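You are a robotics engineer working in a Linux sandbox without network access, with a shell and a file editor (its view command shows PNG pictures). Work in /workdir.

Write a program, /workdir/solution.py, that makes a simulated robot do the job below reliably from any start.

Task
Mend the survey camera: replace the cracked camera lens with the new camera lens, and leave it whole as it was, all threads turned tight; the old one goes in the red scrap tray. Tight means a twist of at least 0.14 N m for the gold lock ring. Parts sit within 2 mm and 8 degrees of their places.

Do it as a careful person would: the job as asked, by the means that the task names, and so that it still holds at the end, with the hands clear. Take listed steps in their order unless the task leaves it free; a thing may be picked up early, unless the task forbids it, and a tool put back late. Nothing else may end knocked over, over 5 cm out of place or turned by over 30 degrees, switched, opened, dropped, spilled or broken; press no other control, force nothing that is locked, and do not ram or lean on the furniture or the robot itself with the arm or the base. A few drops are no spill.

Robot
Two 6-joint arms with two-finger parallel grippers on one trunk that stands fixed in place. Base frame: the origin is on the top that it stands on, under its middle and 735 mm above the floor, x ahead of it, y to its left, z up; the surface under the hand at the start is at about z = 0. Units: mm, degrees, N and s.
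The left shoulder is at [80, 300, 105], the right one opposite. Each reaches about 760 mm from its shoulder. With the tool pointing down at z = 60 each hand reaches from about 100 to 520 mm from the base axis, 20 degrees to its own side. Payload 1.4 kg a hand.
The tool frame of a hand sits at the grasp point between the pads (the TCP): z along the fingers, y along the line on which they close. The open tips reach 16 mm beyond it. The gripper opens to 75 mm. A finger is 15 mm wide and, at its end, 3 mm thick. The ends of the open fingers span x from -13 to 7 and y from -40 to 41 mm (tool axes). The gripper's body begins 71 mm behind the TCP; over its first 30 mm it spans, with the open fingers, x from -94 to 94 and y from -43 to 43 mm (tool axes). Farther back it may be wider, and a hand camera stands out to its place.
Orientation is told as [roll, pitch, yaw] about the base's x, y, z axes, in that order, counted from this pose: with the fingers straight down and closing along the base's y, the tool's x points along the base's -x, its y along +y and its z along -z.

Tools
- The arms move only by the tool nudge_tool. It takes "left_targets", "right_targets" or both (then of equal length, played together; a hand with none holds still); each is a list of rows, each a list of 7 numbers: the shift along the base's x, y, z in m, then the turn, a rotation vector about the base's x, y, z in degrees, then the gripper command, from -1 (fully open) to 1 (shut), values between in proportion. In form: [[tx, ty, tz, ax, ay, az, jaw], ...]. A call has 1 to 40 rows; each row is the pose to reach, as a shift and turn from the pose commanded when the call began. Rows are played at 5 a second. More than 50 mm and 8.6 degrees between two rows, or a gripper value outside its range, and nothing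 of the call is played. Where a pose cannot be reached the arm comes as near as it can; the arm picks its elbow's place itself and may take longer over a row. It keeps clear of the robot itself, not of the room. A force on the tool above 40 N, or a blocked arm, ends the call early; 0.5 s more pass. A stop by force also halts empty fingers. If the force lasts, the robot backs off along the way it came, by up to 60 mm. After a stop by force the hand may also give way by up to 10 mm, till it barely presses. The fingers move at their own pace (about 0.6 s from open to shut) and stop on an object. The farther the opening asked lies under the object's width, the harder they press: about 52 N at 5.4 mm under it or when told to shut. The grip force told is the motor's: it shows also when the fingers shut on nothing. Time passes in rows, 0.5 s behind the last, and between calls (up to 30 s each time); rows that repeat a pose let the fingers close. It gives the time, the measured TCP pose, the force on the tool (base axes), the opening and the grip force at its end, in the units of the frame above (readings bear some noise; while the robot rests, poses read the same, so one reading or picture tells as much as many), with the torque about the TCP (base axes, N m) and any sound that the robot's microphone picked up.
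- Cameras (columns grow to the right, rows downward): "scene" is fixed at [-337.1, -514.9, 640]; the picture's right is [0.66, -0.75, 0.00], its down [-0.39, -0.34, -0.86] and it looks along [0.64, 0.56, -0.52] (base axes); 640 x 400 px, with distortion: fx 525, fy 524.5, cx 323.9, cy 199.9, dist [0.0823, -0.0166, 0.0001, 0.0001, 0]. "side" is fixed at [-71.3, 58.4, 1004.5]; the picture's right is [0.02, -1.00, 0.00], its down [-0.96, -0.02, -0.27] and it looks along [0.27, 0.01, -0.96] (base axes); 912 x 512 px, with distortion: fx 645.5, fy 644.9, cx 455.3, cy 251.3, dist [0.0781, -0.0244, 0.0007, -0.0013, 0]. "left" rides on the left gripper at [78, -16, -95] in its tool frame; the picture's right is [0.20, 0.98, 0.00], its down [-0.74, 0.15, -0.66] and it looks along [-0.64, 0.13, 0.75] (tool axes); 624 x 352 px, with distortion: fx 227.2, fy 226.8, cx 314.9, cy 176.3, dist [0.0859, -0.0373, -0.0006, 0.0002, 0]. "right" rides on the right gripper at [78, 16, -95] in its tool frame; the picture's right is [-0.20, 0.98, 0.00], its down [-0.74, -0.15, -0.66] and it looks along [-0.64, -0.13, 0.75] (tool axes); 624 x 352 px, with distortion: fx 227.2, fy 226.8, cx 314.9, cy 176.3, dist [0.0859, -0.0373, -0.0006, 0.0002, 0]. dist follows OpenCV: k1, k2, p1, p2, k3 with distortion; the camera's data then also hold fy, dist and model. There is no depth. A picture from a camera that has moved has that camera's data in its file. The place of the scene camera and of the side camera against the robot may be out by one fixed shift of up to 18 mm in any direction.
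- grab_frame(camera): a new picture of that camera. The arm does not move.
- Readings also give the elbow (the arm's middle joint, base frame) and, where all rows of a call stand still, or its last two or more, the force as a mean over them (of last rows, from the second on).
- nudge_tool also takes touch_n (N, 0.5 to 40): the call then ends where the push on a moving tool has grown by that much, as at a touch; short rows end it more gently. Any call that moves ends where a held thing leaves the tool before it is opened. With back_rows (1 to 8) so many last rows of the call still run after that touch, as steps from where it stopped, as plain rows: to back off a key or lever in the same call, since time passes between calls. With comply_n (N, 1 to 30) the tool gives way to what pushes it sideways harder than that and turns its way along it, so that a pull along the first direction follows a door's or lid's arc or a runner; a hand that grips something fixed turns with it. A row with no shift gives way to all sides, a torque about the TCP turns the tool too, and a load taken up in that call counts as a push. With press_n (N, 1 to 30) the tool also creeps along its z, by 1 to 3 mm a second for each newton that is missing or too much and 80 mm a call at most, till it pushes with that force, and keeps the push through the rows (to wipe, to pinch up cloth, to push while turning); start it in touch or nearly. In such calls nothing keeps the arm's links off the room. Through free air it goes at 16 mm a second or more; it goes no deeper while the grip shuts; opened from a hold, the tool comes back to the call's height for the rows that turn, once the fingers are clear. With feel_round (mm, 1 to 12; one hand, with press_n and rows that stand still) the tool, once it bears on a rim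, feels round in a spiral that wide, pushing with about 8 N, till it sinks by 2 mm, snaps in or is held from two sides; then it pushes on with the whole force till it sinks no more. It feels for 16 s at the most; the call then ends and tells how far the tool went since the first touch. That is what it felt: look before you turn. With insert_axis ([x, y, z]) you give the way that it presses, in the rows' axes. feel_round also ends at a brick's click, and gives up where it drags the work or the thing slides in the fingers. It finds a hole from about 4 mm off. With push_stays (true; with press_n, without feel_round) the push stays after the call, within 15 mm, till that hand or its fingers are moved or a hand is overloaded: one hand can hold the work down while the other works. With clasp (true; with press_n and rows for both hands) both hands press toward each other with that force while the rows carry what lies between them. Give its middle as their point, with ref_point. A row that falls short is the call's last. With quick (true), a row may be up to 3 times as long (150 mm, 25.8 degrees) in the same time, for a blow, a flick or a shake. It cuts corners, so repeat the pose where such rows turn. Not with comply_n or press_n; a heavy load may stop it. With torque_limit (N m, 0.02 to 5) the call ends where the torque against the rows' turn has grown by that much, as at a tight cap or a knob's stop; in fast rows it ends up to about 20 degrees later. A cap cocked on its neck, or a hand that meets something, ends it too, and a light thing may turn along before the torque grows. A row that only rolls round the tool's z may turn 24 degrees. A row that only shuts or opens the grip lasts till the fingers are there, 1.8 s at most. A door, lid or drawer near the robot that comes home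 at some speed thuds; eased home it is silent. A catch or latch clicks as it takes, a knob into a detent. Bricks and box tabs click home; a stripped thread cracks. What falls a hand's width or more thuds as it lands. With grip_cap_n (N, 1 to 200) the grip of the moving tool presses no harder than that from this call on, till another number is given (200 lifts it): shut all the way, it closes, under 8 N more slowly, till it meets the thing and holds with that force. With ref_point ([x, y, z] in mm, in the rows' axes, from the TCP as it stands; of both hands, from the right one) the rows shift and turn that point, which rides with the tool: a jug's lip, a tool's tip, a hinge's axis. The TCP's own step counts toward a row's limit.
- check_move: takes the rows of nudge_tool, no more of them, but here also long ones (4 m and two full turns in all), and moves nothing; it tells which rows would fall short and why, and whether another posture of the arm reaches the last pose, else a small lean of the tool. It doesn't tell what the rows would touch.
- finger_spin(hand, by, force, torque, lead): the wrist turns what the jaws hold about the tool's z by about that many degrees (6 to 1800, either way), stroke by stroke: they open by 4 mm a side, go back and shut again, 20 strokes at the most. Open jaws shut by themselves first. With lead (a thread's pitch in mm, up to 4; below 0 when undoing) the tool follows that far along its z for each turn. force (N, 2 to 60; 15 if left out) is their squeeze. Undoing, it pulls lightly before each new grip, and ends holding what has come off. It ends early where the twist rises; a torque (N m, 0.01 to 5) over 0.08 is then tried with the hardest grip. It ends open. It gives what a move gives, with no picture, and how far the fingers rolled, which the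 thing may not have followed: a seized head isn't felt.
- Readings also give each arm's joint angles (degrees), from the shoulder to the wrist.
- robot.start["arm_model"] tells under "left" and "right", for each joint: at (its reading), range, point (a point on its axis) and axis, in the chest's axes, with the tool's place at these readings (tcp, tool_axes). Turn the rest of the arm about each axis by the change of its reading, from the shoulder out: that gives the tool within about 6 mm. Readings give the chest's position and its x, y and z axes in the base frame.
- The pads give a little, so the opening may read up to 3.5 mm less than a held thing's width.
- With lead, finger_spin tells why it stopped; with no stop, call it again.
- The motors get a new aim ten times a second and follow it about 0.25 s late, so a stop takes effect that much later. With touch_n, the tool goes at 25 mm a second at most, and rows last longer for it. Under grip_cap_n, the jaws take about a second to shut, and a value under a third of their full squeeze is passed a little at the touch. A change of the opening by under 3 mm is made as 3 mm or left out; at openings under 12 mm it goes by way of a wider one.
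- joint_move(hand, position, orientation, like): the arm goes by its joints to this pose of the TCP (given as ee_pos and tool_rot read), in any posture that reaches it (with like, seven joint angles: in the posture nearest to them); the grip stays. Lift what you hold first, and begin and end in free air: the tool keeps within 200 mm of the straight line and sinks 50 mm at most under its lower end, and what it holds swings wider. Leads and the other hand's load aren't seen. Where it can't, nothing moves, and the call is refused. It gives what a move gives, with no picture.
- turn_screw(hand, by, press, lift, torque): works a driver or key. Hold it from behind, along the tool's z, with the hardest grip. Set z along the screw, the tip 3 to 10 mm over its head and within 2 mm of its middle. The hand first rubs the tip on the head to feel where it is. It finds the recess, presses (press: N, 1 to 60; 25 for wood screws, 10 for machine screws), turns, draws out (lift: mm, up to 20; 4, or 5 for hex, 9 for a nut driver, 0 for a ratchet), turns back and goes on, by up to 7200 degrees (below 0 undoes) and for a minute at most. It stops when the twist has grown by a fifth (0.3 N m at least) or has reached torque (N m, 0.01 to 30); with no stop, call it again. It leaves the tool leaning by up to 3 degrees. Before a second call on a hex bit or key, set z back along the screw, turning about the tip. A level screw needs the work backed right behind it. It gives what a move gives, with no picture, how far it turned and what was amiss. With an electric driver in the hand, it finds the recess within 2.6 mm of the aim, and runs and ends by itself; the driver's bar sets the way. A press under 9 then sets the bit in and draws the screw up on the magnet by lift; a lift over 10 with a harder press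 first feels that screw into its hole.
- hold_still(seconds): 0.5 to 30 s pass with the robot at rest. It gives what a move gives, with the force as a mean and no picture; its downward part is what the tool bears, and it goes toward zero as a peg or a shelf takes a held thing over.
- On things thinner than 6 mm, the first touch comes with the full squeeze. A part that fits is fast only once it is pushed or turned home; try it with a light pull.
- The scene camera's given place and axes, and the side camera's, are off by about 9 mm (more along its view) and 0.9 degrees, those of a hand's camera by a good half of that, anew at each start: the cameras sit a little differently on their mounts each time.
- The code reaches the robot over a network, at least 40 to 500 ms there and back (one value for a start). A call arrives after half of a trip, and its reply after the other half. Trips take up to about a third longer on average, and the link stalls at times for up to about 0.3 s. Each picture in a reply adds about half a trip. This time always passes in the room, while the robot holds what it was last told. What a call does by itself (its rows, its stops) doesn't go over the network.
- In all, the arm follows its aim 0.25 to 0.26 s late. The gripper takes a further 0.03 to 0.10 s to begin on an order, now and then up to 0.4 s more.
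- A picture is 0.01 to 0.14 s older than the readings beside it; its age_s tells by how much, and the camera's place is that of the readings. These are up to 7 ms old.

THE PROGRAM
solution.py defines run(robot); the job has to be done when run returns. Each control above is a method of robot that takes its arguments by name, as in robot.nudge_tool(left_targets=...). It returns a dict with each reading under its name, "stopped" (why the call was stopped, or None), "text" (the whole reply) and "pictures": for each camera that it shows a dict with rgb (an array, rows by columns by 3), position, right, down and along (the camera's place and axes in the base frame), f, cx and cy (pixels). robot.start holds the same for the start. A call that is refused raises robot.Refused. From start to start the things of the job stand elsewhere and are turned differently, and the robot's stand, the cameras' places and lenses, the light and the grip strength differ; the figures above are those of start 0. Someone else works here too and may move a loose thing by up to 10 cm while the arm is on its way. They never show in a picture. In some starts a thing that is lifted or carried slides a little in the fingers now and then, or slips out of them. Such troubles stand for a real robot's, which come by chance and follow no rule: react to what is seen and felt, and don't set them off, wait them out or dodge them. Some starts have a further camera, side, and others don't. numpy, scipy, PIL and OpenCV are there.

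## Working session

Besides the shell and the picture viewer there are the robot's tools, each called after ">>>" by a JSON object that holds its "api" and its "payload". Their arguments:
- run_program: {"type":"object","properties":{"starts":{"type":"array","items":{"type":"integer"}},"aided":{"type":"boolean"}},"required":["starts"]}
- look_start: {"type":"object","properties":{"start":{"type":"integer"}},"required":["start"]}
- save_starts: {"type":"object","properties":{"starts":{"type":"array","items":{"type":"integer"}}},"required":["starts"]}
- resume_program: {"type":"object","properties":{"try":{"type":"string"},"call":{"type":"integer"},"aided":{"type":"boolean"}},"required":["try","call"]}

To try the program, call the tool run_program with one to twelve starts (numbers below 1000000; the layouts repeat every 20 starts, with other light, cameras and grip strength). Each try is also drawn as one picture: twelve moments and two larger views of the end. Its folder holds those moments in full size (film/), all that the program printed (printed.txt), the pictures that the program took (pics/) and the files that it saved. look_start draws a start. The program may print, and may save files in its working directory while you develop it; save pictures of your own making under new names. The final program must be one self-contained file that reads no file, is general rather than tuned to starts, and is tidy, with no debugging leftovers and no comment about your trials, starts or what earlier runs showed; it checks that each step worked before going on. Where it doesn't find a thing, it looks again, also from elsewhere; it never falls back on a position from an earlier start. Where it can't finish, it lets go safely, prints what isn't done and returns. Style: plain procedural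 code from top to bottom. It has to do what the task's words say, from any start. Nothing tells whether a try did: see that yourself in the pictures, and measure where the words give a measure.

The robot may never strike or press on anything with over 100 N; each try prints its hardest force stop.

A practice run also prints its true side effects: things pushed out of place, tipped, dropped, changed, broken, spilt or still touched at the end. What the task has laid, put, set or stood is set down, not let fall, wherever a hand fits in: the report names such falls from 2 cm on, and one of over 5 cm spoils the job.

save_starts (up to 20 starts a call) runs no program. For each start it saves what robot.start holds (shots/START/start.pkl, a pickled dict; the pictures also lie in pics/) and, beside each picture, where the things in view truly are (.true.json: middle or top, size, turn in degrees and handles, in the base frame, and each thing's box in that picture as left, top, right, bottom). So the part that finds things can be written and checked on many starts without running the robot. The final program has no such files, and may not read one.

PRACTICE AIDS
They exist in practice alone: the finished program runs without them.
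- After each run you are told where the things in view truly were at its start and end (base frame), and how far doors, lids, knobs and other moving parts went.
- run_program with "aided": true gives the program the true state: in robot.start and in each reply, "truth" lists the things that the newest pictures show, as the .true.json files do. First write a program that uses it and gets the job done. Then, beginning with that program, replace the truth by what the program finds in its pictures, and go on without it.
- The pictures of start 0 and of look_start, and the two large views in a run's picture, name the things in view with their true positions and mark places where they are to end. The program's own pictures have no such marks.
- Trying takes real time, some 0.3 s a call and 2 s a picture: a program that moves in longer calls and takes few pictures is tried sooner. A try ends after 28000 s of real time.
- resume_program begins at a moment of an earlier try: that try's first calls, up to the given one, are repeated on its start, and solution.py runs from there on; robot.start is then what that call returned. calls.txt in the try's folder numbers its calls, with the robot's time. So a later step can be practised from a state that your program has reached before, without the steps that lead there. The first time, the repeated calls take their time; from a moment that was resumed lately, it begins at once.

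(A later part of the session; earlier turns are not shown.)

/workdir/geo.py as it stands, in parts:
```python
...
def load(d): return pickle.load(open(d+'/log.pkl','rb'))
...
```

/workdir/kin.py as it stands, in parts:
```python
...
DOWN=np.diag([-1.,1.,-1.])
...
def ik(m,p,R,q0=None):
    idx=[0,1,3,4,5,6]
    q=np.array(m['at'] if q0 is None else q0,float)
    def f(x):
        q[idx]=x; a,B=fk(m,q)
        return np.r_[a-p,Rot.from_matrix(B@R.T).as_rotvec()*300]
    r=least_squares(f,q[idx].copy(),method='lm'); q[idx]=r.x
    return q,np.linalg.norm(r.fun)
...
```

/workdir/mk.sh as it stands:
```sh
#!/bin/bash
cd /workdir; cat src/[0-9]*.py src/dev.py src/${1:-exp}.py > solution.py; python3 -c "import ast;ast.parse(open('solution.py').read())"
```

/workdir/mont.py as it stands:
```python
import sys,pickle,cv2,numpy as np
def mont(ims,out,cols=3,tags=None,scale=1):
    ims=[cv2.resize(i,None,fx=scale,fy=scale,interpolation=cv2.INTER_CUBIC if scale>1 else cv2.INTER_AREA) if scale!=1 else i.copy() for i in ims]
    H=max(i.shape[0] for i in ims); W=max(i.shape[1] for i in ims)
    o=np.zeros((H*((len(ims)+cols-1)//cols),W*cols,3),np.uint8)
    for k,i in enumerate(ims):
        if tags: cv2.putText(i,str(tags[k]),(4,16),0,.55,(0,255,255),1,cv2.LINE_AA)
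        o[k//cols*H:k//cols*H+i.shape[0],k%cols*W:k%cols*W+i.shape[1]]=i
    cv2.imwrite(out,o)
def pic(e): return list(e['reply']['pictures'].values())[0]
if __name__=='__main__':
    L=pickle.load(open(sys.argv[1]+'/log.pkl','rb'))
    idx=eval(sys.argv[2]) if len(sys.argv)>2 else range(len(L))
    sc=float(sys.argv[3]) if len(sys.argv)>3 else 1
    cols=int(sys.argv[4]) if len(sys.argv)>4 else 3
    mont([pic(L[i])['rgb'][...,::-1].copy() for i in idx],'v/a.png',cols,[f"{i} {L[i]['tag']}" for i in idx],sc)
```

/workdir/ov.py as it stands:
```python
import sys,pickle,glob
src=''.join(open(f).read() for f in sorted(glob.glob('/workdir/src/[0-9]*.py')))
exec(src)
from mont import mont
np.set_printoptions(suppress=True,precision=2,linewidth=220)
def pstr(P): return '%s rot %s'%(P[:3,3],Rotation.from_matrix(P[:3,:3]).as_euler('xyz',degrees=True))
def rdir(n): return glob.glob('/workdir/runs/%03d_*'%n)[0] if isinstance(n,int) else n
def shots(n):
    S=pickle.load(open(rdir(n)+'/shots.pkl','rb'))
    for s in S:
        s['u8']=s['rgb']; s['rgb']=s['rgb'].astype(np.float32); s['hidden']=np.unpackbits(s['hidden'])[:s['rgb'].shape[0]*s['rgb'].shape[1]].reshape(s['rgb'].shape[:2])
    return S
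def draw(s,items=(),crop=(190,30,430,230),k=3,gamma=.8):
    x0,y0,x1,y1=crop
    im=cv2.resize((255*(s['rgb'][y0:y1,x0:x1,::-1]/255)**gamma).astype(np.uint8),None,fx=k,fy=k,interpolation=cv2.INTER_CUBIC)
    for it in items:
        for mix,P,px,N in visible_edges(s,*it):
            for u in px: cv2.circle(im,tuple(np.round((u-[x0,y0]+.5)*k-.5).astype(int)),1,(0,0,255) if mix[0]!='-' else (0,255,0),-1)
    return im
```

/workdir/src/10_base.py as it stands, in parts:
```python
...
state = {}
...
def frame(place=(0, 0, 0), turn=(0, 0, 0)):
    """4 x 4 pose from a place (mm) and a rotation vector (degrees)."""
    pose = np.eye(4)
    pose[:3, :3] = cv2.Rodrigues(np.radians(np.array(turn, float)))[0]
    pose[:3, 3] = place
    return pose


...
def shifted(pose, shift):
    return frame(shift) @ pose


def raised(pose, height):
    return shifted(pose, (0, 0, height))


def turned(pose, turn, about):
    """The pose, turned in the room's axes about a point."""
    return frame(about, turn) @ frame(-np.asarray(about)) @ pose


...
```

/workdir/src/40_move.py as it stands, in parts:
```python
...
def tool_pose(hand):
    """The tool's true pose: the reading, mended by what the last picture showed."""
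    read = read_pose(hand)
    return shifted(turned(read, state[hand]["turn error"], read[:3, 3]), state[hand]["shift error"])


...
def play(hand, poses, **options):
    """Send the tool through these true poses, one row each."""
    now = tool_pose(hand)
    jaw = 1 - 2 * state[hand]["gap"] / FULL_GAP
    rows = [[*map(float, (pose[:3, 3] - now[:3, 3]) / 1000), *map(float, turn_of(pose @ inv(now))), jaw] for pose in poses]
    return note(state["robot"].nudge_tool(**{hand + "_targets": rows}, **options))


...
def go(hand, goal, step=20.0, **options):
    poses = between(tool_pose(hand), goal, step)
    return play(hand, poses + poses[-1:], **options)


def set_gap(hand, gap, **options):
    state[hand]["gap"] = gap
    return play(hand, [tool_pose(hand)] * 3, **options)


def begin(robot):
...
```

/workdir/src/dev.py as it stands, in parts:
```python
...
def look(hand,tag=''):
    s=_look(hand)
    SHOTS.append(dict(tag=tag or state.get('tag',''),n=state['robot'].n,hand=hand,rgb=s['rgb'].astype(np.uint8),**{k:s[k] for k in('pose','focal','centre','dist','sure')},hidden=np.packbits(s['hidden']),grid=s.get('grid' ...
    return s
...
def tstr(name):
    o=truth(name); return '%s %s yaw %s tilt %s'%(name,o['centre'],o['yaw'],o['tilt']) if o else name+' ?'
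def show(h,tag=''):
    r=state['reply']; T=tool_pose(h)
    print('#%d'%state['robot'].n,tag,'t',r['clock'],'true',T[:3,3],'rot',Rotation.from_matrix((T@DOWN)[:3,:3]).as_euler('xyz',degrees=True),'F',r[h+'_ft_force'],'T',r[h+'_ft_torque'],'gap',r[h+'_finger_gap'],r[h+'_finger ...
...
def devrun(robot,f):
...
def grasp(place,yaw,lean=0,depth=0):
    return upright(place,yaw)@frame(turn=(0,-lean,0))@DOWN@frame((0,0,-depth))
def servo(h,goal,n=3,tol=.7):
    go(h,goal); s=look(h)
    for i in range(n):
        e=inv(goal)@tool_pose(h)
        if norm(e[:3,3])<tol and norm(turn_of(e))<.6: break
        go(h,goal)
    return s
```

>>> {"api": "resume_program", "payload": {"try": "008_start0", "call": 298, "aided": true}}

```text
start 0: the program ran to its end; ended at 428 s after 123 calls; force stops 0; side effects: optic cracked is still touched; picture: runs/010_start0/film.png
truly, at the start (base frame, mm): new camera lens middle [150.0, 25.0, 20.0], turned 8.0 degrees; gold lock ring middle [230.0, 100.0, 79.0], turned -90.0 degrees; cracked camera lens middle [230.0, 100.0, 83.0], turned -90.0 degrees; optic scrap top [200.0, -135.0, 4.0], turned -94.0 degrees; black cell carrier middle [470.0, -420.0, 49.0], turned -100.0 degrees; leaflet middle [512.0, 142.0, 133.0], turned -90.0 degrees; red motor arm middle [570.0, -220.0, 25.0], turned 170.0 degrees; red scrap tray middle [200.0, -135.0, 15.0], turned -94.0 degrees
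truly, at the end (base frame, mm): new camera lens middle [150.0, 25.0, 20.0], turned 8.0 degrees; gold lock ring middle [133.0, 238.0, 7.0], turned -105.0 degrees; cracked camera lens middle [231.0, 99.0, 120.0], turned -97.0 degrees; optic scrap top [200.0, -135.0, 4.0], turned -94.0 degrees; black cell carrier middle [470.0, -420.0, 49.0], turned -100.0 degrees; red motor arm middle [570.0, -220.0, 25.0], turned 170.0 degrees; red scrap tray middle [200.0, -135.0, 15.0], turned -94.0 degrees; leaflet middle [512.0, 142.0, 133.0], turned -90.0 degrees
] rot [  0.14  -0.3  -47.13] F [0.1, -0.3, 1.8] T [-0.04, -0.01, 0.0] gap 29.1 19.5 stop stopped in row 3 (left hand): the force on the tool changed by as much as was asked; the commanded pose now lies on the row's line, as far along as the tool got 
crack [230.0, 100.0, 83.0] yaw -88.0 tilt 0
#79 out t 393.7 true [232.91  90.05 120.5 ] rot [  0.15  -0.26 -47.14] F [0.0, 0.4, -1.9] T [-0.04, 0.0, 0.0] gap 29.1 19.1 stop None 
crack [230.0, 100.0, 105.0] yaw -88.0 tilt 0
OFFSET (0, 0, -3)
#89 above t 401.1 true [232.09  90.03 119.92] rot [ -0.03  -0.07 -53.27] F [-0.7, -0.6, -2.1] T [0.0, 0.04, -0.02] gap 29.1 19.2 stop None 
#91 in t 402.4 true [231.06  91.04 113.59] rot [ -0.1   -0.33 -53.34] F [-2.6, 2.0, -1.8] T [0.0, 0.02, -0.02] gap 29.1 19.3 stop stopped in row 2 (left hand): the force on the tool changed by as much as was asked; the commanded pose now lies on the row's line, as far along as the tool got 
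crack [229.0, 100.0, 98.0] yaw -94.0 tilt 0
#93 out t 404.4 true [232.44  89.06 135.54] rot [ -0.07  -0.82 -53.1 ] F [-0.1, -0.4, -3.7] T [0.0, -0.02, -0.02] gap 29.1 19.0 stop None 
crack [230.0, 98.0, 120.0] yaw -94.0 tilt 0
OFFSET (0, 0, 6)
#104 above t 413.0 true [230.84  91.28 119.44] rot [  0.11   0.27 -44.02] F [2.2, -2.0, -1.1] T [0.0, 0.0, 0.02] gap 29.1 19.5 stop None 
#106 in t 414.4 true [230.9   92.15 113.25] rot [  0.13   0.26 -43.98] F [-1.0, 1.4, -1.4] T [0.0, 0.01, 0.0] gap 29.1 18.8 stop stopped in row 2 (left hand): the force on the tool changed by as much as was asked; the commanded pose now lies on the row's line, as far along as the tool got 
crack [228.0, 102.0, 98.0] yaw -85.0 tilt 1
#108 out t 416.3 true [233.09  89.74 136.45] rot [  0.07  -0.41 -44.05] F [-0.8, 2.1, -2.7] T [0.01, -0.04, 0.06] gap 29.1 19.4 stop None 
crack [230.0, 99.0, 121.0] yaw -85.0 tilt 0
OFFSET (0, 0, -6)
#119 above t 424.8 true [233.19  89.96 120.16] rot [ -0.03  -0.48 -55.63] F [2.1, -2.6, -0.5] T [0.03, 0.02, 0.0] gap 29.1 19.4 stop None 
#121 in t 426.2 true [230.78  92.75 113.17] rot [ -0.06   0.08 -55.65] F [-2.2, 2.1, 0.0] T [0.0, 0.03, 0.02] gap 29.1 19.2 stop stopped in row 2 (left hand): the force on the tool changed by as much as was asked; the commanded pose now lies on the row's line, as far along as the tool got 
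crack [228.0, 102.0, 97.0] yaw -97.0 tilt 1
#123 out t 428.1 true [233.15  90.03 135.54] rot [  0.07  -0.52 -55.65] F [0.2, 1.3, -1.5] T [-0.03, 0.01, -0.05] gap 29.1 19.7 stop None 
crack [231.0, 99.0, 120.0] yaw -97.0 tilt 0
```

```bash
cd /workdir && cut -c1-175 runs/010_start0/printed.txt
```

```text
#4  t 332.3 true [219.04  59.08 141.91] rot [   0.38    0.93 -111.46] F [0.1, 2.3, -1.1] T [0.04, 0.0, -0.03] gap 29.1 19.4 stop None 
OFFSET (0, 0, 0)
#15 above t 342.4 true [232.35  90.38 119.41] rot [  0.01  -0.26 -50.13] F [-2.3, 1.3, -2.4] T [-0.02, 0.0, 0.01] gap 29.1 19.5 stop None 
#17 in t 343.7 true [232.11  89.73 113.98] rot [  0.06  -0.43 -50.25] F [-2.5, 2.4, -1.9] T [0.0, -0.06, -0.02] gap 29.1 20.0 stop stopped in row 2 (left hand): the force on t
crack [229.0, 99.0, 98.0] yaw -90.0 tilt 2
#19 out t 345.8 true [232.65  89.24 138.28] rot [  0.04  -0.31 -50.26] F [-1.6, 1.4, -1.3] T [-0.02, 0.0, 0.02] gap 29.1 19.8 stop None 
crack [230.0, 99.0, 122.0] yaw -90.0 tilt 2
OFFSET (1.2, 0, 0)
#30 above t 354.1 true [233.33  90.33 118.31] rot [ -0.04  -0.15 -50.02] F [3.1, -1.4, 0.4] T [-0.02, 0.03, 0.01] gap 29.1 19.9 stop None 
#32 in t 356.0 true [232.62  90.63  98.63] rot [  0.18  -0.14 -50.1 ] F [0.6, -1.4, 1.6] T [0.05, 0.01, -0.02] gap 29.1 19.0 stop stopped in row 3 (left hand): the force on th
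crack [230.0, 100.0, 83.0] yaw -91.0 tilt 0
#34 out t 357.9 true [233.75  88.95 121.69] rot [  0.18  -0.22 -50.15] F [0.0, 1.3, -2.4] T [-0.02, -0.01, -0.01] gap 29.1 19.3 stop None 
crack [231.0, 98.0, 106.0] yaw -91.0 tilt 0
OFFSET (0, -1.5, 0)
#45 above t 366.2 true [232.97  89.31 118.93] rot [ -0.15   0.04 -50.27] F [1.9, -2.9, 1.3] T [0.06, -0.03, 0.01] gap 29.1 19.0 stop None 
#47 in t 368.0 true [232.15  90.73  98.55] rot [ -0.08  -0.42 -50.17] F [-2.9, 3.2, -0.7] T [-0.03, -0.01, -0.01] gap 29.1 19.1 stop stopped in row 3 (left hand): the force on
crack [230.0, 100.0, 83.0] yaw -91.0 tilt 0
#49 out t 369.9 true [232.29  90.74 121.02] rot [ -0.09  -0.19 -50.18] F [-0.5, -0.8, -2.1] T [-0.01, -0.02, -0.01] gap 29.1 18.8 stop None 
crack [230.0, 100.0, 105.0] yaw -91.0 tilt 0
OFFSET (-2.5, 0, 0)
#60 above t 378.2 true [230.18  89.45 119.7 ] rot [  0.05  -0.09 -50.52] F [-2.5, 3.1, -1.7] T [-0.02, 0.02, 0.0] gap 29.1 19.4 stop None 
#62 in t 379.6 true [228.14  93.45 113.22] rot [ -0.04   0.25 -50.28] F [-2.7, 2.9, -0.9] T [-0.04, -0.03, -0.02] gap 29.1 19.3 stop stopped in row 2 (left hand): the force on
crack [226.0, 103.0, 97.0] yaw -91.0 tilt 1
#64 out t 381.5 true [229.89  91.59 136.82] rot [ -0.03  -0.06 -50.26] F [-1.0, 0.0, -1.3] T [-0.04, -0.03, -0.04] gap 29.1 19.1 stop None 
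crack [227.0, 101.0, 121.0] yaw -91.0 tilt 0
OFFSET (0, 0, 3)
#75 above t 389.8 true [231.92  90.5  119.58] rot [  0.05   0.05 -47.1 ] F [-0.9, 1.7, -1.3] T [-0.01, 0.0, 0.01] gap 29.1 19.4 stop None 
#77 in t 391.8 true [232.26  90.89  98.28] rot [  0.14  -0.3  -47.13] F [0.1, -0.3, 1.8] T [-0.04, -0.01, 0.0] gap 29.1 19.5 stop stopped in row 3 (left hand): the force on th
crack [230.0, 100.0, 83.0] yaw -88.0 tilt 0
#79 out t 393.7 true [232.91  90.05 120.5 ] rot [  0.15  -0.26 -47.14] F [0.0, 0.4, -1.9] T [-0.04, 0.0, 0.0] gap 29.1 19.1 stop None 
crack [230.0, 100.0, 105.0] yaw -88.0 tilt 0
OFFSET (0, 0, -3)
#89 above t 401.1 true [232.09  90.03 119.92] rot [ -0.03  -0.07 -53.27] F [-0.7, -0.6, -2.1] T [0.0, 0.04, -0.02] gap 29.1 19.2 stop None 
#91 in t 402.4 true [231.06  91.04 113.59] rot [ -0.1   -0.33 -53.34] F [-2.6, 2.0, -1.8] T [0.0, 0.02, -0.02] gap 29.1 19.3 stop stopped in row 2 (left hand): the force on th
crack [229.0, 100.0, 98.0] yaw -94.0 tilt 0
#93 out t 404.4 true [232.44  89.06 135.54] rot [ -0.07  -0.82 -53.1 ] F [-0.1, -0.4, -3.7] T [0.0, -0.02, -0.02] gap 29.1 19.0 stop None 
crack [230.0, 98.0, 120.0] yaw -94.0 tilt 0
OFFSET (0, 0, 6)
#104 above t 413.0 true [230.84  91.28 119.44] rot [  0.11   0.27 -44.02] F [2.2, -2.0, -1.1] T [0.0, 0.0, 0.02] gap 29.1 19.5 stop None 
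#106 in t 414.4 true [230.9   92.15 113.25] rot [  0.13   0.26 -43.98] F [-1.0, 1.4, -1.4] T [0.0, 0.01, 0.0] gap 29.1 18.8 stop stopped in row 2 (left hand): the force on the
crack [228.0, 102.0, 98.0] yaw -85.0 tilt 1
#108 out t 416.3 true [233.09  89.74 136.45] rot [  0.07  -0.41 -44.05] F [-0.8, 2.1, -2.7] T [0.01, -0.04, 0.06] gap 29.1 19.4 stop None 
crack [230.0, 99.0, 121.0] yaw -85.0 tilt 0
OFFSET (0, 0, -6)
#119 above t 424.8 true [233.19  89.96 120.16] rot [ -0.03  -0.48 -55.63] F [2.1, -2.6, -0.5] T [0.03, 0.02, 0.0] gap 29.1 19.4 stop None 
#121 in t 426.2 true [230.78  92.75 113.17] rot [ -0.06   0.08 -55.65] F [-2.2, 2.1, 0.0] T [0.0, 0.03, 0.02] gap 29.1 19.2 stop stopped in row 2 (left hand): the force on the
crack [228.0, 102.0, 97.0] yaw -97.0 tilt 1
#123 out t 428.1 true [233.15  90.03 135.54] rot [  0.07  -0.52 -55.65] F [0.2, 1.3, -1.5] T [-0.03, 0.01, -0.05] gap 29.1 19.7 stop None 
crack [231.0, 99.0, 120.0] yaw -97.0 tilt 0
```

```bash
cd /workdir && cat > t4.py <<'E'
from ov import *
import kin
m=pickle.load(open('shots/0/start.pkl','rb'))
st=m; m=m['arm_model']['left']
def rp(r,h='left'):
    P=frame(r[h+'_ee_pos']); P[:3,:3]=Rotation.from_euler('xyz',r[h+'_tool_rot'],degrees=True).as_matrix(); return P@DOWN
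C=frame((400,296.7,128))@DOWN
C=rp(st)
q=np.array(m['at']); qp=q.copy(); idx=[0,1,3,4,5,6]
for run in (5,7,8):
  for e in pickle.load(open(rdir(run)+'/calls.pkl','rb')):
    if e['name']!='nudge_tool': continue
    row=e['args']['left_targets'][-1]; C=shifted(turned(C,row[3:6],C[:3,3]),np.array(row[:3])*1000)
    r=e['reply']; qm=np.array(r['left_joint angles'])
    q,err=kin.ik(m,C[:3,3],C[:3,:3],qm)
    if run!=7: print(run,e['n'],'dq',(q-qp)[idx].round(1),'err',(q-qm)[idx].round(2),'pos err',(C[:3,3]-rp(r)[:3,3]).round(1),r['left_finger_gap'])
    qp=q
    if run==8 and e['n']>23: break
E
python3 t4.py
```

```text
5 1 dq [ -0.2 -30.5  29.6   1.3   0.5  -0.7] err [-0.21 -0.3   0.1   0.3   0.4  -0.51] pos err [-2.   2.2  0.6] 74.9
5 4 dq [ 49.5  12.5 -11.4  -2.   -1.7  -1.1] err [-0.    0.34 -0.8   0.15 -0.16 -0.39] pos err [ 1.4 -2.3  1.6] 74.9
5 6 dq [  5.4  -0.    6.7  -5.6  -1.6 -34.7] err [-0.03  0.03  0.09 -0.31 -0.4  -0.93] pos err [ 0.5 -1.5 -0.7] 74.9
5 8 dq [ 0.5 -2.3  3.  -2.8  0.2 -0.2] err [ 0.08 -0.17 -0.11 -0.31 -0.17 -0.53] pos err [ 0.6 -2.3  0.9] 74.9
5 9 dq [ 0.1 -0.2 -0.1 -0.1  0.3  0.6] err [ 0.12 -0.12 -0.23 -0.1  -0.02  0.05] pos err [ 0.5 -1.4  1.2] 74.9
5 10 dq [-0.1  0.1 -0.1  0.3  0.1  0.5] err [ 0.05 -0.03 -0.27  0.17  0.11  0.44] pos err [ 0.1 -0.7  1.5] 74.9
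5 11 dq [ 0.1  0.6  5.  -5.4  0.2  0.5] err [ 0.01 -0.15  0.28 -0.38  0.22  0.75] pos err [ 0.2  0.  -0.6] 74.9
5 13 dq [-0.  -0.1  0.5 -0.5  0.3  0.4] err [ 0.   -0.16  0.1  -0.18  0.29  0.69] pos err [0.4 0.1 0.2] 74.9
5 14 dq [-0.   0.  -0.2  0.2  0.1 -0. ] err [ 0.1  -0.13 -0.12  0.06  0.36  0.66] pos err [ 0.2 -0.   1.4] 74.9
5 15 dq [ 0.1  0.  -0.3  0.3  0.1 -0. ] err [ 0.2  -0.12 -0.38  0.37  0.42  0.61] pos err [-0.5 -0.1  2.1] 74.9
5 16 dq [ 0. -0.  0. -0. -0.  0.] err [ 0.1  -0.12 -0.18  0.17  0.32  0.31] pos err [0.2 0.5 1.4] 49.1
5 17 dq [-1.2  0.5 -0.6 -0.1  0.3  8.6] err [-0.06 -0.21 -0.2   0.2   0.3   2.43] pos err [-1.1  0.5  1.7] 49.1
5 18 dq [-3.8  0.3 -0.4 -0.5  0.9 28.3] err [ 0.12 -0.24  0.05  0.31  0.37  1.57] pos err [-1.2  0.7  1. ] 49.1
5 19 dq [-5.4 -2.   2.6 -0.4 -0.1 33.7] err [-0.13  0.04  0.1   0.46 -0.34  1.08] pos err [-2.2  0.6 -0.6] 49.1
5 21 dq [-0. -0.  0.  0. -0. -0.] err [ 0.17  0.14 -0.1   0.46 -0.24  0.68] pos err [-1.9 -0.5  0.1] 62.1
5 23 dq [ 10.5   5.3  -5.4   5.1  -0.9 -70.3] err [ 0.15 -0.11 -0.19  0.48 -0.04 -0.81] pos err [-0.4  0.9  1.3] 62.1
5 25 dq [-0.3 -3.9  4.  -3.6 -0.6 -2.3] err [ 0.06 -0.3   0.01 -0.43 -0.37 -0.68] pos err [ 0.  -2.1  0.7] 62.1
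5 26 dq [ 0.  -0.4  0.4 -1.2 -0.4  0.4] err [ 0.09 -0.21 -0.17 -0.18 -0.22 -0.22] pos err [ 0.2 -1.7  1. ] 62.1
5 27 dq [ 0. -0. -0.  0.  0.  0.] err [ 0.19 -0.11 -0.27  0.22 -0.42 -0.12] pos err [-1.  -1.6  1.5] 48.6
5 28 dq [-8.9 -1.5  1.4 -1.1  3.5 71.5] err [ 0.29 -0.32  0.18  0.27  0.5   1.78] pos err [-1.4 -0.   0.9] 48.6
5 30 dq [-0.  0. -0.  0. -0. -0.] err [ 0.09 -0.12 -0.02  0.37  0.2   0.48] pos err [-1.1  0.4  1.2] 61.6
5 32 dq [  9.1   5.   -5.4   5.5  -2.7 -70.1] err [-0.01  0.1  -0.5   0.66 -0.52 -0.79] pos err [-1.3 -0.4  1.7] 61.6
5 34 dq [-0.2 -3.   3.2 -3.1 -1.1 -1.6] err [ 0.06 -0.04  0.02 -0.35 -0.29 -0.37] pos err [ 0.2 -1.8  0.1] 61.6
5 35 dq [ 0.  -0.3  0.6 -1.2  0.3  0.5] err [ 0.11 -0.14 -0.07 -0.27  0.05  0.11] pos err [ 0.6 -1.4  0.7] 61.6
5 36 dq [-0.   0.  -0.1  0.1  0.2  0.4] err [ 0.18  0.09 -0.42 -0.03  0.3   0.53] pos err [ 0.7 -1.5  1.4] 61.6
5 37 dq [-0. -0.  0. -0.  0. -0.] err [ 0.08  0.09 -0.42  0.27 -0.1   0.43] pos err [-0.5 -0.8  1.2] 49.1
5 38 dq [-9.  -1.5  1.5 -1.   3.3 71.3] err [ 0.06 -0.32  0.28  0.13  0.17  1.42] pos err [-1.3  0.3  0.4] 49.1
5 40 dq [-0. -0.  0. -0.  0. -0.] err [ 0.06 -0.12  0.08  0.13  0.17  0.52] pos err [-0.8  0.2  0.4] 62.1
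5 42 dq [  9.1   5.   -5.2   5.2  -2.9 -70.6] err [ 0.05 -0.02 -0.12  0.51 -0.32 -0.96] pos err [-1.5  0.9  0.8] 62.1
5 44 dq [-0.  -3.3  3.5 -3.1 -0.8 -1.8] err [ 0.01 -0.15 -0.09 -0.29 -0.31 -0.66] pos err [ 0.4 -1.6  0.5] 62.1
5 45 dq [-0.  -0.2  0.2 -1.   0.   0.4] err [ 0.16 -0.26  0.09 -0.45 -0.17 -0.18] pos err [ 0.1 -1.9  0.6] 62.1
5 46 dq [-0.  0.  0. -0.  0. -0.] err [ 0.16  0.04 -0.21  0.05 -0.27 -0.08] pos err [-1.2 -1.7  0.4] 48.9
5 47 dq [-8.8 -1.6  1.8 -1.5  3.5 71.6] err [0.21 0.11 0.15 0.15 0.23 1.76] pos err [-1.4 -0.5 -0.9] 48.9
5 49 dq [ 0.  0. -0.  0. -0. -0.] err [ 0.21  0.11 -0.05  0.15  0.23  0.36] pos err [-0.8 -0.2 -0.3] 61.9
5 51 dq [  9.1   5.2  -5.5   5.5  -2.6 -70.4] err [ 0.08 -0.04 -0.02  0.3  -0.35 -0.8 ] pos err [-1.4  0.4  0.1] 61.9
5 53 dq [-0.2 -3.4  3.6 -3.2 -1.  -1.5] err [ 0.04 -0.19 -0.11 -0.3  -0.4  -0.52] pos err [ 0.3 -2.2  0.8] 61.9
5 54 dq [-0.1 -0.2 -0.  -0.7 -0.1  0.3] err [ 0.04 -0.04 -0.24 -0.13 -0.52 -0.2 ] pos err [-0.1 -2.2  0.9] 61.9
5 55 dq [-0.  0. -0.  0.  0. -0.] err [-0.06 -0.04 -0.34  0.17 -0.62 -0.1 ] pos err [-0.8 -1.6  1.3] 49.1
5 56 dq [-8.8 -1.9  1.9 -1.6  3.6 71.6] err [ 0.21 -0.26  0.2   0.14  0.22  1.65] pos err [-1.6 -0.3  0.2] 49.1
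5 58 dq [-0. -0.  0. -0.  0. -0.] err [ 0.21 -0.06 -0.1   0.14  0.22  0.45] pos err [-0.3 -0.5  0.5] 62.1
5 60 dq [  9.    5.6  -5.9   5.9  -2.9 -70.6] err [ 0.06  0.1  -0.05  0.25 -0.29 -0.88] pos err [-0.9 -0.2 -0.2] 62.1
5 62 dq [-0.1 -3.3  4.  -3.6 -0.6 -1.5] err [-0.05 -0.29  0.11 -0.55 -0.63 -0.66] pos err [-0.  -2.1  0.2] 62.1
5 63 dq [-0.1 -0.5  0.3 -0.9 -0.2  0.3] err [ 0.05 -0.11 -0.16 -0.22 -0.33 -0.24] pos err [ 0.2 -2.   0.8] 62.1
5 64 dq [ 0. -0.  0. -0.  0.  0.] err [ 0.15 -0.01 -0.26  0.18 -0.43 -0.04] pos err [-1.4 -1.6  1.5] 48.9
5 65 dq [-8.7 -1.7  1.6 -1.2  3.8 71.7] err [ 0.33 -0.02 -0.1   0.5   0.43  1.63] pos err [-1.8 -0.1  0.6] 48.6
5 67 dq [-0. -0.  0.  0.  0.  0.] err [ 0.13 -0.12 -0.    0.3   0.13  0.73] pos err [-1.3  0.   0.7] 61.6
5 69 dq [  9.1   5.4  -5.7   5.6  -2.7 -70. ] err [ 0.2   0.21 -0.18  0.34 -0.34 -0.73] pos err [-1.3 -0.4 -0.3] 61.6
5 71 dq [-0.1 -3.   3.6 -3.4 -0.9 -1.9] err [ 0.01 -0.02 -0.06 -0.4  -0.42 -0.54] pos err [ 0.1 -2.4 -0.5] 61.6
5 72 dq [-0.1 -0.2  0.2 -0.8  0.   0.3] err [ 0.05 -0.03 -0.17 -0.41 -0.32 -0.24] pos err [ 0.6 -2.5  0.5] 61.6
5 73 dq [-0.1 -0.1 -0.2  0.1  0.1  0.3] err [-0.1  -0.12  0.07 -0.34 -0.12  0.09] pos err [ 0.3 -0.6 -0. ] 61.6
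5 74 dq [-0. -0.  0. -0. -0. -0.] err [ 0.1   0.08 -0.23 -0.04 -0.32  0.19] pos err [-0.9 -1.7  0.3] 49.1
5 75 dq [-8.9 -1.8  2.  -1.5  3.4 71.4] err [ 0.11 -0.03  0.27  0.11 -0.01  1.43] pos err [-2.2 -0.3 -1.3] 49.1
5 77 dq [-0. -0.  0.  0.  0. -0.] err [ 0.11 -0.03  0.27  0.01 -0.01  0.63] pos err [-1.9 -0.1 -0.8] 62.1
5 79 dq [  9.3   5.4  -5.6   5.8  -2.5 -70.1] err [ 0.11 -0.01  0.03  0.26 -0.36 -0.7 ] pos err [-1.6  0.1 -0.3] 62.1
5 81 dq [-0.3 -3.5  3.8 -3.5 -1.  -1.9] err [-0.04 -0.61  0.51 -0.71 -0.53 -0.66] pos err [-0.3 -1.4 -0.2] 62.1
5 82 dq [-0.2 -0.7  0.6 -1.1 -0.2  0. ] err [ 0.19 -0.12 -0.01 -0.41 -0.11 -0.36] pos err [ 0.5 -2.   0.4] 62.1
5 83 dq [ 0.2  0.5 -0.6  0.4  0.4  0.4] err [ 0.25  0.36 -0.6   0.08  0.21 -0.01] pos err [ 1.  -2.2  0.9] 62.1
5 84 dq [ 0. -0.  0. -0.  0.  0.] err [ 0.15  0.16 -0.1   0.18  0.11 -0.01] pos err [-0.7  0.1 -0.3] 48.9
5 85 dq [-9.4 -1.5  1.8 -1.2  3.  71. ] err [0.09 0.29 0.31 0.55 0.12 1.41] pos err [-3.2  1.3 -2.1] 48.9
5 87 dq [-0.  0.  0. -0.  0. -0.] err [ 0.09  0.29 -0.09  0.45  0.12  0.71] pos err [-1.5  0.5 -0.9] 61.9
5 89 dq [  9.7   5.   -5.4   5.4  -2.  -69.4] err [ 0.22  0.06 -0.08  0.41 -0.37 -0.57] pos err [-2.  -0.2  0.3] 61.9
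5 91 dq [-0.2 -3.4  3.4 -3.2 -1.2 -1.7] err [ 0.1  -0.2  -0.07 -0.39 -0.49 -0.51] pos err [ 0.  -2.5  0.5] 61.9
5 92 dq [-0.2 -0.3  0.1 -0.8 -0.2  0.3] err [-0.02 -0.17  0.02 -0.44 -0.65 -0.16] pos err [-0.4 -2.1  0. ] 61.9
5 93 dq [-0.1 -0.   0.1 -0.1 -0.1  0.3] err [-0.12 -0.09  0.06 -0.3  -0.59  0.05] pos err [-0.6 -1.3 -0.2] 61.9
8 3 dq [ 0.  0. -0. -0.  0.  0.] err [ 0.19 -0.04 -0.19 -0.11 -0.1   0.6 ] pos err [-0.9 -1.9  0.9] 74.9
8 6 dq [-4.5  1.  -1.3 -0.8  2.2 36.3] err [-0.09  0.11 -0.11 -0.23  0.19  0.78] pos err [ 1.4 -0.6  0.1] 74.9
8 8 dq [-1.5  1.6 -1.5  1.4 -1.4 -0.7] err [ 0.11  0.52 -0.51  0.4  -0.37 -0.03] pos err [-0.9 -1.  -0.3] 74.9
8 9 dq [ 0.2  0.6 -0.5  0.8 -0.6 -0.9] err [ 0.03  0.54 -0.47  0.28 -0.56 -0.59] pos err [-0.4 -1.2 -0.5] 74.9
8 10 dq [-0.1 -0.1  0.1 -0.2 -0.2 -0.7] err [-0.02  0.37 -0.26  0.05 -0.53 -0.78] pos err [ 0.  -1.  -0.8] 74.9
8 12 dq [ 0.  0. -0.  0.  0.  0.] err [-0.12  0.37 -0.26  0.05 -0.23 -0.58] pos err [ 0.4 -0.6 -0.8] 48.9
8 13 dq [ 0.3 -0.5 -1.3  1.6  0.2 -0.2] err [ 0.15  0.08 -0.44  0.32 -0.05 -0.47] pos err [ 0.5 -0.5  1.6] 48.9
8 15 dq [ 0.1 -0.5 -2.   2.2  0.2  0.2] err [ 0.38 -0.28 -0.12  0.11  0.17 -0.1 ] pos err [-0.9 -0.6  1.7] 48.9
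8 17 dq [ 0.2 -0.4 -1.3  1.5  0.3  0.3] err [ 0.14 -0.02 -0.34  0.26  0.33  0.22] pos err [ 0.1 -0.2  1.4] 48.9
8 19 dq [-0.1  0.3 -3.8  3.8  0.2  0.4] err [ 0.14  0.15 -0.48  0.36  0.25  0.49] pos err [ 0.  -0.8  1.1] 48.9
8 21 dq [ -8.  -36.1  28.7   7.9  -0.2  -7.5] err [-0.13  0.09  0.1   0.16  0.18 -0.56] pos err [ 0.3  1.2 -0.5] 48.9
8 22 dq [ -0.5   1.1  21.6 -22.4  -0.1  -1.4] err [ -0.26   1.81  17.9  -20.12   0.05  -1.58] pos err [  3.   -0.7 -82.5] 48.9
8 24 dq [  0.2  12.6  14.1 -27.7   0.   -0.5] err [ -0.06  14.38  31.91 -47.34   0.09  -2.03] pos err [   5.5   -2.5 -163.9] 48.9
```

```bash
cd /workdir && cat > src/exp.py <<'E'
def exp(robot):
    begin(robot); h='left'
    S=pickle.load(open('/workdir/runs/008_start0/shots.pkl','rb'))
    state[h].update(gap=0,mount=S[-1]['mount'],calibrated=True); state['grid origin']=np.array([-3.32,-8.85])
    set_gap(h,0,grip_cap_n=50); look(h); show(h)
    c=np.array([232.1,90.6,0.])
    L=lambda z,dx=0,dy=0,dyaw=0:grasp(c+[dx,dy,100+z],-50+dyaw)
    for off in ((0,0,0),(0,0,2),(0,0,-2),(0,0,4),(0,0,-4),(0,0,7),(0,0,-7)):
        print('STEPWISE',off)
        go(h,L(34,*off)); look(h)
        for z in (27,22,19,16.5,14,11.5,8,3,-3):
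            go(h,L(max(z,tool_pose(h)[2,3]-100-(7 if z>20 or z<9 else 3)),*off)); 
            if z==19: look(h)
            print('   ',z,tool_pose(h)[:3,3]-c-[0,0,100],state['reply'][h+'_ft_force'])
        look(h); show(h,'in'); print(tstr('crack'))
        go(h,raised(tool_pose(h),20),step=5)
    for off in ((2.5,0,0),(0,-2.5,0),(-2,2,0)):
        print('FEEL',off)
        servo(h,L(17,*off)); show(h,'above')
        r=play(h,[tool_pose(h)]*5,press_n=8,feel_round=5); look(h); show(h,'in'); print(tstr('crack')); print([l for l in r['text'].split('\n') if not l.startswith(('left_','right_','chest'))])
        go(h,raised(tool_pose(h),25),step=5); look(h); show(h,'out'); print(tstr('crack'))
def run(robot): devrun(robot,exp)
E
./mk.sh
```

```text
(no output)
```

>>> {"api": "resume_program", "payload": {"try": "008_start0", "call": 298, "aided": true}}

```text
start 0: the program ran to its end; ended at 484 s after 126 calls; force stops 0; side effects: optic cracked is still touched; picture: runs/011_start0/film.png
truly, at the start (base frame, mm): new camera lens middle [150.0, 25.0, 20.0], turned 8.0 degrees; gold lock ring middle [230.0, 100.0, 79.0], turned -90.0 degrees; cracked camera lens middle [230.0, 100.0, 83.0], turned -90.0 degrees; optic scrap top [200.0, -135.0, 4.0], turned -94.0 degrees; black cell carrier middle [470.0, -420.0, 49.0], turned -100.0 degrees; leaflet middle [512.0, 142.0, 133.0], turned -90.0 degrees; red motor arm middle [570.0, -220.0, 25.0], turned 170.0 degrees; red scrap tray middle [200.0, -135.0, 15.0], turned -94.0 degrees
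truly, at the end (base frame, mm): new camera lens middle [150.0, 25.0, 20.0], turned 8.0 degrees; gold lock ring middle [133.0, 238.0, 7.0], turned -105.0 degrees; cracked camera lens middle [238.0, 87.0, 113.0], turned -92.0 degrees; optic scrap top [200.0, -135.0, 4.0], turned -94.0 degrees; black cell carrier middle [470.0, -420.0, 49.0], turned -100.0 degrees; red motor arm middle [570.0, -220.0, 25.0], turned 170.0 degrees; red scrap tray middle [200.0, -135.0, 15.0], turned -94.0 degrees; leaflet middle [512.0, 142.0, 133.0], turned -90.0 degrees
] [-0.4, -0.4, 1.0]
    -3 [-0.31 -0.83  2.21] [2.7, -3.2, 19.6]
#102 in t 416.8 true [232.42  90.41 103.25] rot [  0.17  -0.91 -57.1 ] F [2.7, -3.2, 19.6] T [0.08, 0.28, 0.0] gap 28.6 51.0 stop None 
crack [230.0, 100.0, 86.0] yaw -98.0 tilt 1
FEEL (2.5, 0, 0)
#107 above t 421.6 true [233.95  90.44 117.01] rot [  0.03  -0.1  -49.94] F [-1.8, 1.5, -1.9] T [-0.01, -0.01, -0.06] gap 28.6 50.7 stop None 
#109 in t 440.1 true [232.14  89.33 100.11] rot [  2.22   1.78 -49.54] F [5.4, 0.8, 11.3] T [-0.1, 0.13, 0.04] gap 28.6 50.2 stop None 
crack [230.0, 100.0, 83.0] yaw -91.0 tilt 2
['clock: 440.1', "left joints allow a turn about the tool's z of: [120.0, -120.0]", 'the left tool went since the first touch: [-0.9, -0.8, 0.1]']
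#111 out t 442.1 true [229.85  81.25 117.54] rot [  0.42   0.81 -49.14] F [1.0, 0.7, -2.4] T [0.02, -0.01, -0.01] gap 28.6 49.9 stop None 
crack [227.0, 91.0, 101.0] yaw -90.0 tilt 1
FEEL (0, -2.5, 0)
#114 above t 444.3 true [232.73  88.19 116.82] rot [ -0.26  -0.04 -50.06] F [1.8, -2.6, 1.4] T [0.05, 0.0, 0.06] gap 28.6 50.0 stop None 
#116 in t 459.0 true [231.4   90.37 100.19] rot [  1.8   -0.36 -50.57] F [3.3, -1.2, 4.9] T [0.01, 0.13, 0.03] gap 28.6 50.0 stop stopped in row 5 (left hand): it sank and bears again, or is held from two sides; the commanded pose is now the measured one 
crack [229.0, 100.0, 83.0] yaw -92.0 tilt 2
['clock: 459.0', "left joints allow a turn about the tool's z of: [120.0, -120.0]", 'the left tool went since the first touch: [-0.8, 2.0, -14.1]', 'stopped in row 5 (left hand): it sank and bears again, or is held from two sides; the commanded pose is now the measured one']
#118 out t 460.9 true [232.1   88.86 121.9 ] rot [  1.86  -0.7  -50.73] F [-0.1, 0.4, -2.5] T [-0.01, -0.04, -0.02] gap 28.6 50.6 stop None 
crack [230.0, 98.0, 105.0] yaw -92.0 tilt 3
FEEL (-2, 2, 0)
#122 above t 464.1 true [230.07  92.32 117.24] rot [  0.06  -0.08 -49.93] F [0.4, -1.0, 1.2] T [0.05, 0.04, 0.07] gap 28.6 50.5 stop None 
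#124 in t 481.5 true [232.24  91.74 113.93] rot [  0.76   3.13 -50.85] F [1.1, -0.7, 12.8] T [0.26, 0.08, -0.08] gap 28.6 49.5 stop None 
crack [229.0, 102.0, 97.0] yaw -92.0 tilt 2
['clock: 481.5', "left joints allow a turn about the tool's z of: [120.0, -120.0]", 'the left tool went since the first touch: [2.5, -1.3, -0.8]']
#126 out t 483.4 true [240.82  78.05 129.44] rot [  0.06  -0.5  -50.73] F [-1.4, 1.0, -2.7] T [0.03, -0.03, -0.03] gap 28.6 50.4 stop None 
crack [238.0, 87.0, 113.0] yaw -92.0 tilt 2
```

```bash
cd /workdir && cut -c1-400 runs/011_start0/printed.txt
```

```text
#5  t 333.7 true [219.87  57.39 142.01] rot [   0.46    0.85 -111.41] F [-1.1, 3.1, -1.7] T [0.0, -0.01, -0.05] gap 28.6 50.5 stop None 
STEPWISE (0, 0, 0)
    27 [ 0.44  1.83 28.32] [-0.8, -0.1, 1.0]
    22 [-0.16 -1.07 22.32] [-0.1, 0.1, 0.9]
    19 [ 1.08 -0.04 19.38] [-0.9, -0.1, 1.2]
    16.5 [ 0.58 -0.04 15.68] [1.3, -1.1, 1.1]
    14 [-0.12 -0.54 13.28] [0.6, -0.4, -0.6]
    11.5 [-0.32 -0.14 10.68] [1.7, -2.8, 0.5]
    8 [-0.22 -0.14  9.58] [0.5, 0.3, 0.7]
    3 [-0.02 -0.14  3.38] [0.3, -0.8, 1.9]
    -3 [ 0.18  0.26 -0.82] [1.4, -3.8, 13.0]
#18 in t 345.4 true [232.49  90.79  99.86] rot [ -0.18  -0.13 -50.14] F [1.4, -3.8, 13.0] T [0.12, -0.2, -0.06] gap 28.6 50.3 stop None 
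crack [230.0, 100.0, 83.0] yaw -90.0 tilt 0
STEPWISE (0, 0, 2)
    27 [-2.66  0.99 27.94] [1.8, -2.1, 0.3]
    22 [ 0.54 -0.21 21.94] [0.8, -1.8, 0.3]
    19 [-0.11  0.61 19.72] [1.9, -1.8, 0.7]
    16.5 [-0.11  0.11 16.02] [2.4, -2.6, -0.2]
    14 [ 0.29 -0.29 14.72] [1.9, -1.9, 1.8]
    11.5 [-0.51 -0.59 11.12] [-2.9, 2.6, -1.1]
    8 [-0.21 -0.19  8.82] [0.3, -0.2, 0.5]
    3 [0.09 0.11 4.12] [-0.1, -0.4, 1.0]
    -3 [ 0.09  0.11 -1.28] [-2.5, 0.9, 10.4]
#32 in t 357.2 true [232.41  90.84  99.86] rot [  0.    -0.21 -47.8 ] F [-2.5, 0.9, 10.4] T [0.0, -0.12, 0.09] gap 28.6 50.3 stop None 
crack [230.0, 100.0, 83.0] yaw -88.0 tilt 0
STEPWISE (0, 0, -2)
    27 [-0.83  2.17 28.57] [2.0, -1.3, 2.0]
    22 [ 0.57 -1.23 22.57] [1.3, -1.0, 0.4]
    19 [-2.69 -0.09 19.07] [2.2, -2.1, 0.4]
    16.5 [ 0.61  0.01 16.87] [0.4, -0.9, 0.6]
    14 [ 0.11  0.31 14.57] [1.0, -0.5, 0.3]
    11.5 [ 0.71  0.61 10.37] [1.2, -2.3, 1.5]
    8 [0.31 0.41 8.37] [0.3, -1.3, 1.4]
    3 [ 0.21 -0.19  4.47] [-0.6, 0.2, 1.3]
    -3 [ 0.01 -0.29 -0.63] [2.7, -2.1, 8.1]
#46 in t 368.9 true [232.21  90.24  99.95] rot [  0.31  -0.09 -51.96] F [2.7, -2.1, 8.1] T [-0.04, 0.09, 0.01] gap 28.6 50.4 stop None 
crack [230.0, 100.0, 83.0] yaw -92.0 tilt 0
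STEPWISE (0, 0, 4)
    27 [-1.38  2.12 29.16] [0.8, -1.4, 0.8]
    22 [ 0.12 -0.38 23.06] [0.5, -0.3, 0.9]
    19 [-0.21  0.69 20.02] [-1.7, 2.4, -1.6]
    16.5 [ 0.29  0.09 16.62] [1.6, -1.2, 1.1]
    14 [-0.01 -0.01 13.52] [2.6, -2.0, 1.2]
    11.5 [ 0.19 -0.41 12.22] [2.6, -1.8, 0.2]
    8 [-0.21 -0.11  7.82] [0.1, 0.8, -0.4]
    3 [-0.31  0.19  4.52] [1.6, 0.6, 0.9]
    -3 [-0.01  0.19 -0.28] [1.2, 0.1, 6.6]
#60 in t 380.7 true [232.54  90.94  99.94] rot [ -0.08  -0.21 -46.38] F [1.2, 0.1, 6.6] T [0.06, 0.04, -0.15] gap 28.6 50.1 stop None 
crack [230.0, 100.0, 83.0] yaw -87.0 tilt 0
STEPWISE (0, 0, -4)
    27 [-0.94  1.88 29.17] [1.7, -1.7, 1.2]
    22 [-0.34 -1.82 23.27] [1.2, -1.0, 1.0]
    19 [-1.8   0.66 19.07] [2.3, -3.2, 1.4]
    16.5 [-0.3  -0.74 16.27] [1.8, -2.4, 1.2]
    14 [ 0.3   0.96 13.97] [-0.5, 0.6, -2.0]
    11.5 [ 0.3  -0.14 12.97] [-0.3, -0.2, 1.9]
    8 [-0.8  -1.04  7.47] [-0.1, 0.7, 1.3]
    3 [ 0.2  -0.14  2.97] [-2.3, 0.9, 1.7]
    -3 [-0.   -0.54 -1.13] [-0.4, -0.7, 10.3]
#74 in t 392.8 true [232.47  90.19  99.88] rot [ -0.07  -0.57 -53.16] F [-0.4, -0.7, 10.3] T [0.11, -0.13, 0.1] gap 28.6 50.0 stop None 
crack [230.0, 100.0, 83.0] yaw -93.0 tilt 0
STEPWISE (0, 0, 7)
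    27 [-1.43  1.75 27.68] [2.5, -2.7, 1.3]
    22 [ 0.37 -0.25 23.88] [0.0, -0.3, 0.3]
    19 [-0.56  0.44 21.69] [-0.7, 1.2, 0.6]
    16.5 [-0.56 -0.06 16.69] [1.7, -1.4, 1.0]
    14 [ 0.74  0.24 14.89] [-1.4, 1.3, -0.6]
    11.5 [ 0.64 -0.16 12.79] [-0.9, -0.1, 1.4]
    8 [-0.56 -0.76  7.69] [0.5, -0.2, 1.0]
    3 [-0.06 -0.36  3.39] [2.5, -2.3, 7.7]
    -3 [0.04 0.04 1.89] [3.0, -3.1, 21.5]
#88 in t 404.7 true [232.95  90.96 103.04] rot [ -0.51  -0.69 -42.84] F [3.0, -3.1, 21.5] T [0.01, 0.26, -0.03] gap 28.6 50.1 stop None 
crack [230.0, 100.0, 86.0] yaw -83.0 tilt 1
STEPWISE (0, 0, -7)
    27 [-1.48  1.07 28.22] [1.5, -2.7, 0.1]
    22 [ 0.72 -0.03 22.72] [0.0, -0.3, 1.6]
    19 [-0.61  0.17 17.71] [2.5, -3.0, 0.6]
    16.5 [ 0.09  0.17 16.41] [2.9, -3.2, 1.4]
    14 [ 1.19  0.37 14.31] [0.5, -2.5, 1.4]
    11.5 [ 0.59 -0.53 11.91] [1.1, -2.6, 0.3]
    8 [ 0.19 -0.73  8.21] [3.3, -2.0, 0.6]
    3 [ 0.79 -0.03  3.91] [-0.4, -0.4, 1.0]
    -3 [-0.31 -0.83  2.21] [2.7, -3.2, 19.6]
#102 in t 416.8 true [232.42  90.41 103.25] rot [  0.17  -0.91 -57.1 ] F [2.7, -3.2, 19.6] T [0.08, 0.28, 0.0] gap 28.6 51.0 stop None 
crack [230.0, 100.0, 86.0] yaw -98.0 tilt 1
FEEL (2.5, 0, 0)
#107 above t 421.6 true [233.95  90.44 117.01] rot [  0.03  -0.1  -49.94] F [-1.8, 1.5, -1.9] T [-0.01, -0.01, -0.06] gap 28.6 50.7 stop None 
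#109 in t 440.1 true [232.14  89.33 100.11] rot [  2.22   1.78 -49.54] F [5.4, 0.8, 11.3] T [-0.1, 0.13, 0.04] gap 28.6 50.2 stop None 
crack [230.0, 100.0, 83.0] yaw -91.0 tilt 2
['clock: 440.1', "left joints allow a turn about the tool's z of: [120.0, -120.0]", 'the left tool went since the first touch: [-0.9, -0.8, 0.1]']
#111 out t 442.1 true [229.85  81.25 117.54] rot [  0.42   0.81 -49.14] F [1.0, 0.7, -2.4] T [0.02, -0.01, -0.01] gap 28.6 49.9 stop None 
crack [227.0, 91.0, 101.0] yaw -90.0 tilt 1
FEEL (0, -2.5, 0)
#114 above t 444.3 true [232.73  88.19 116.82] rot [ -0.26  -0.04 -50.06] F [1.8, -2.6, 1.4] T [0.05, 0.0, 0.06] gap 28.6 50.0 stop None 
#116 in t 459.0 true [231.4   90.37 100.19] rot [  1.8   -0.36 -50.57] F [3.3, -1.2, 4.9] T [0.01, 0.13, 0.03] gap 28.6 50.0 stop stopped in row 5 (left hand): it sank and bears again, or is held from two sides; the commanded pose is now the measured one 
crack [229.0, 100.0, 83.0] yaw -92.0 tilt 2
['clock: 459.0', "left joints allow a turn about the tool's z of: [120.0, -120.0]", 'the left tool went since the first touch: [-0.8, 2.0, -14.1]', 'stopped in row 5 (left hand): it sank and bears again, or is held from two sides; the commanded pose is now the measured one']
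#118 out t 460.9 true [232.1   88.86 121.9 ] rot [  1.86  -0.7  -50.73] F [-0.1, 0.4, -2.5] T [-0.01, -0.04, -0.02] gap 28.6 50.6 stop None 
crack [230.0, 98.0, 105.0] yaw -92.0 tilt 3
FEEL (-2, 2, 0)
#122 above t 464.1 true [230.07  92.32 117.24] rot [  0.06  -0.08 -49.93] F [0.4, -1.0, 1.2] T [0.05, 0.04, 0.07] gap 28.6 50.5 stop None 
#124 in t 481.5 true [232.24  91.74 113.93] rot [  0.76   3.13 -50.85] F [1.1, -0.7, 12.8] T [0.26, 0.08, -0.08] gap 28.6 49.5 stop None 
crack [229.0, 102.0, 97.0] yaw -92.0 tilt 2
['clock: 481.5', "left joints allow a turn about the tool's z of: [120.0, -120.0]", 'the left tool went since the first touch: [2.5, -1.3, -0.8]']
#126 out t 483.4 true [240.82  78.05 129.44] rot [  0.06  -0.5  -50.73] F [-1.4, 1.0, -2.7] T [0.03, -0.03, -0.03] gap 28.6 50.4 stop None 
crack [238.0, 87.0, 113.0] yaw -92.0 tilt 2
```

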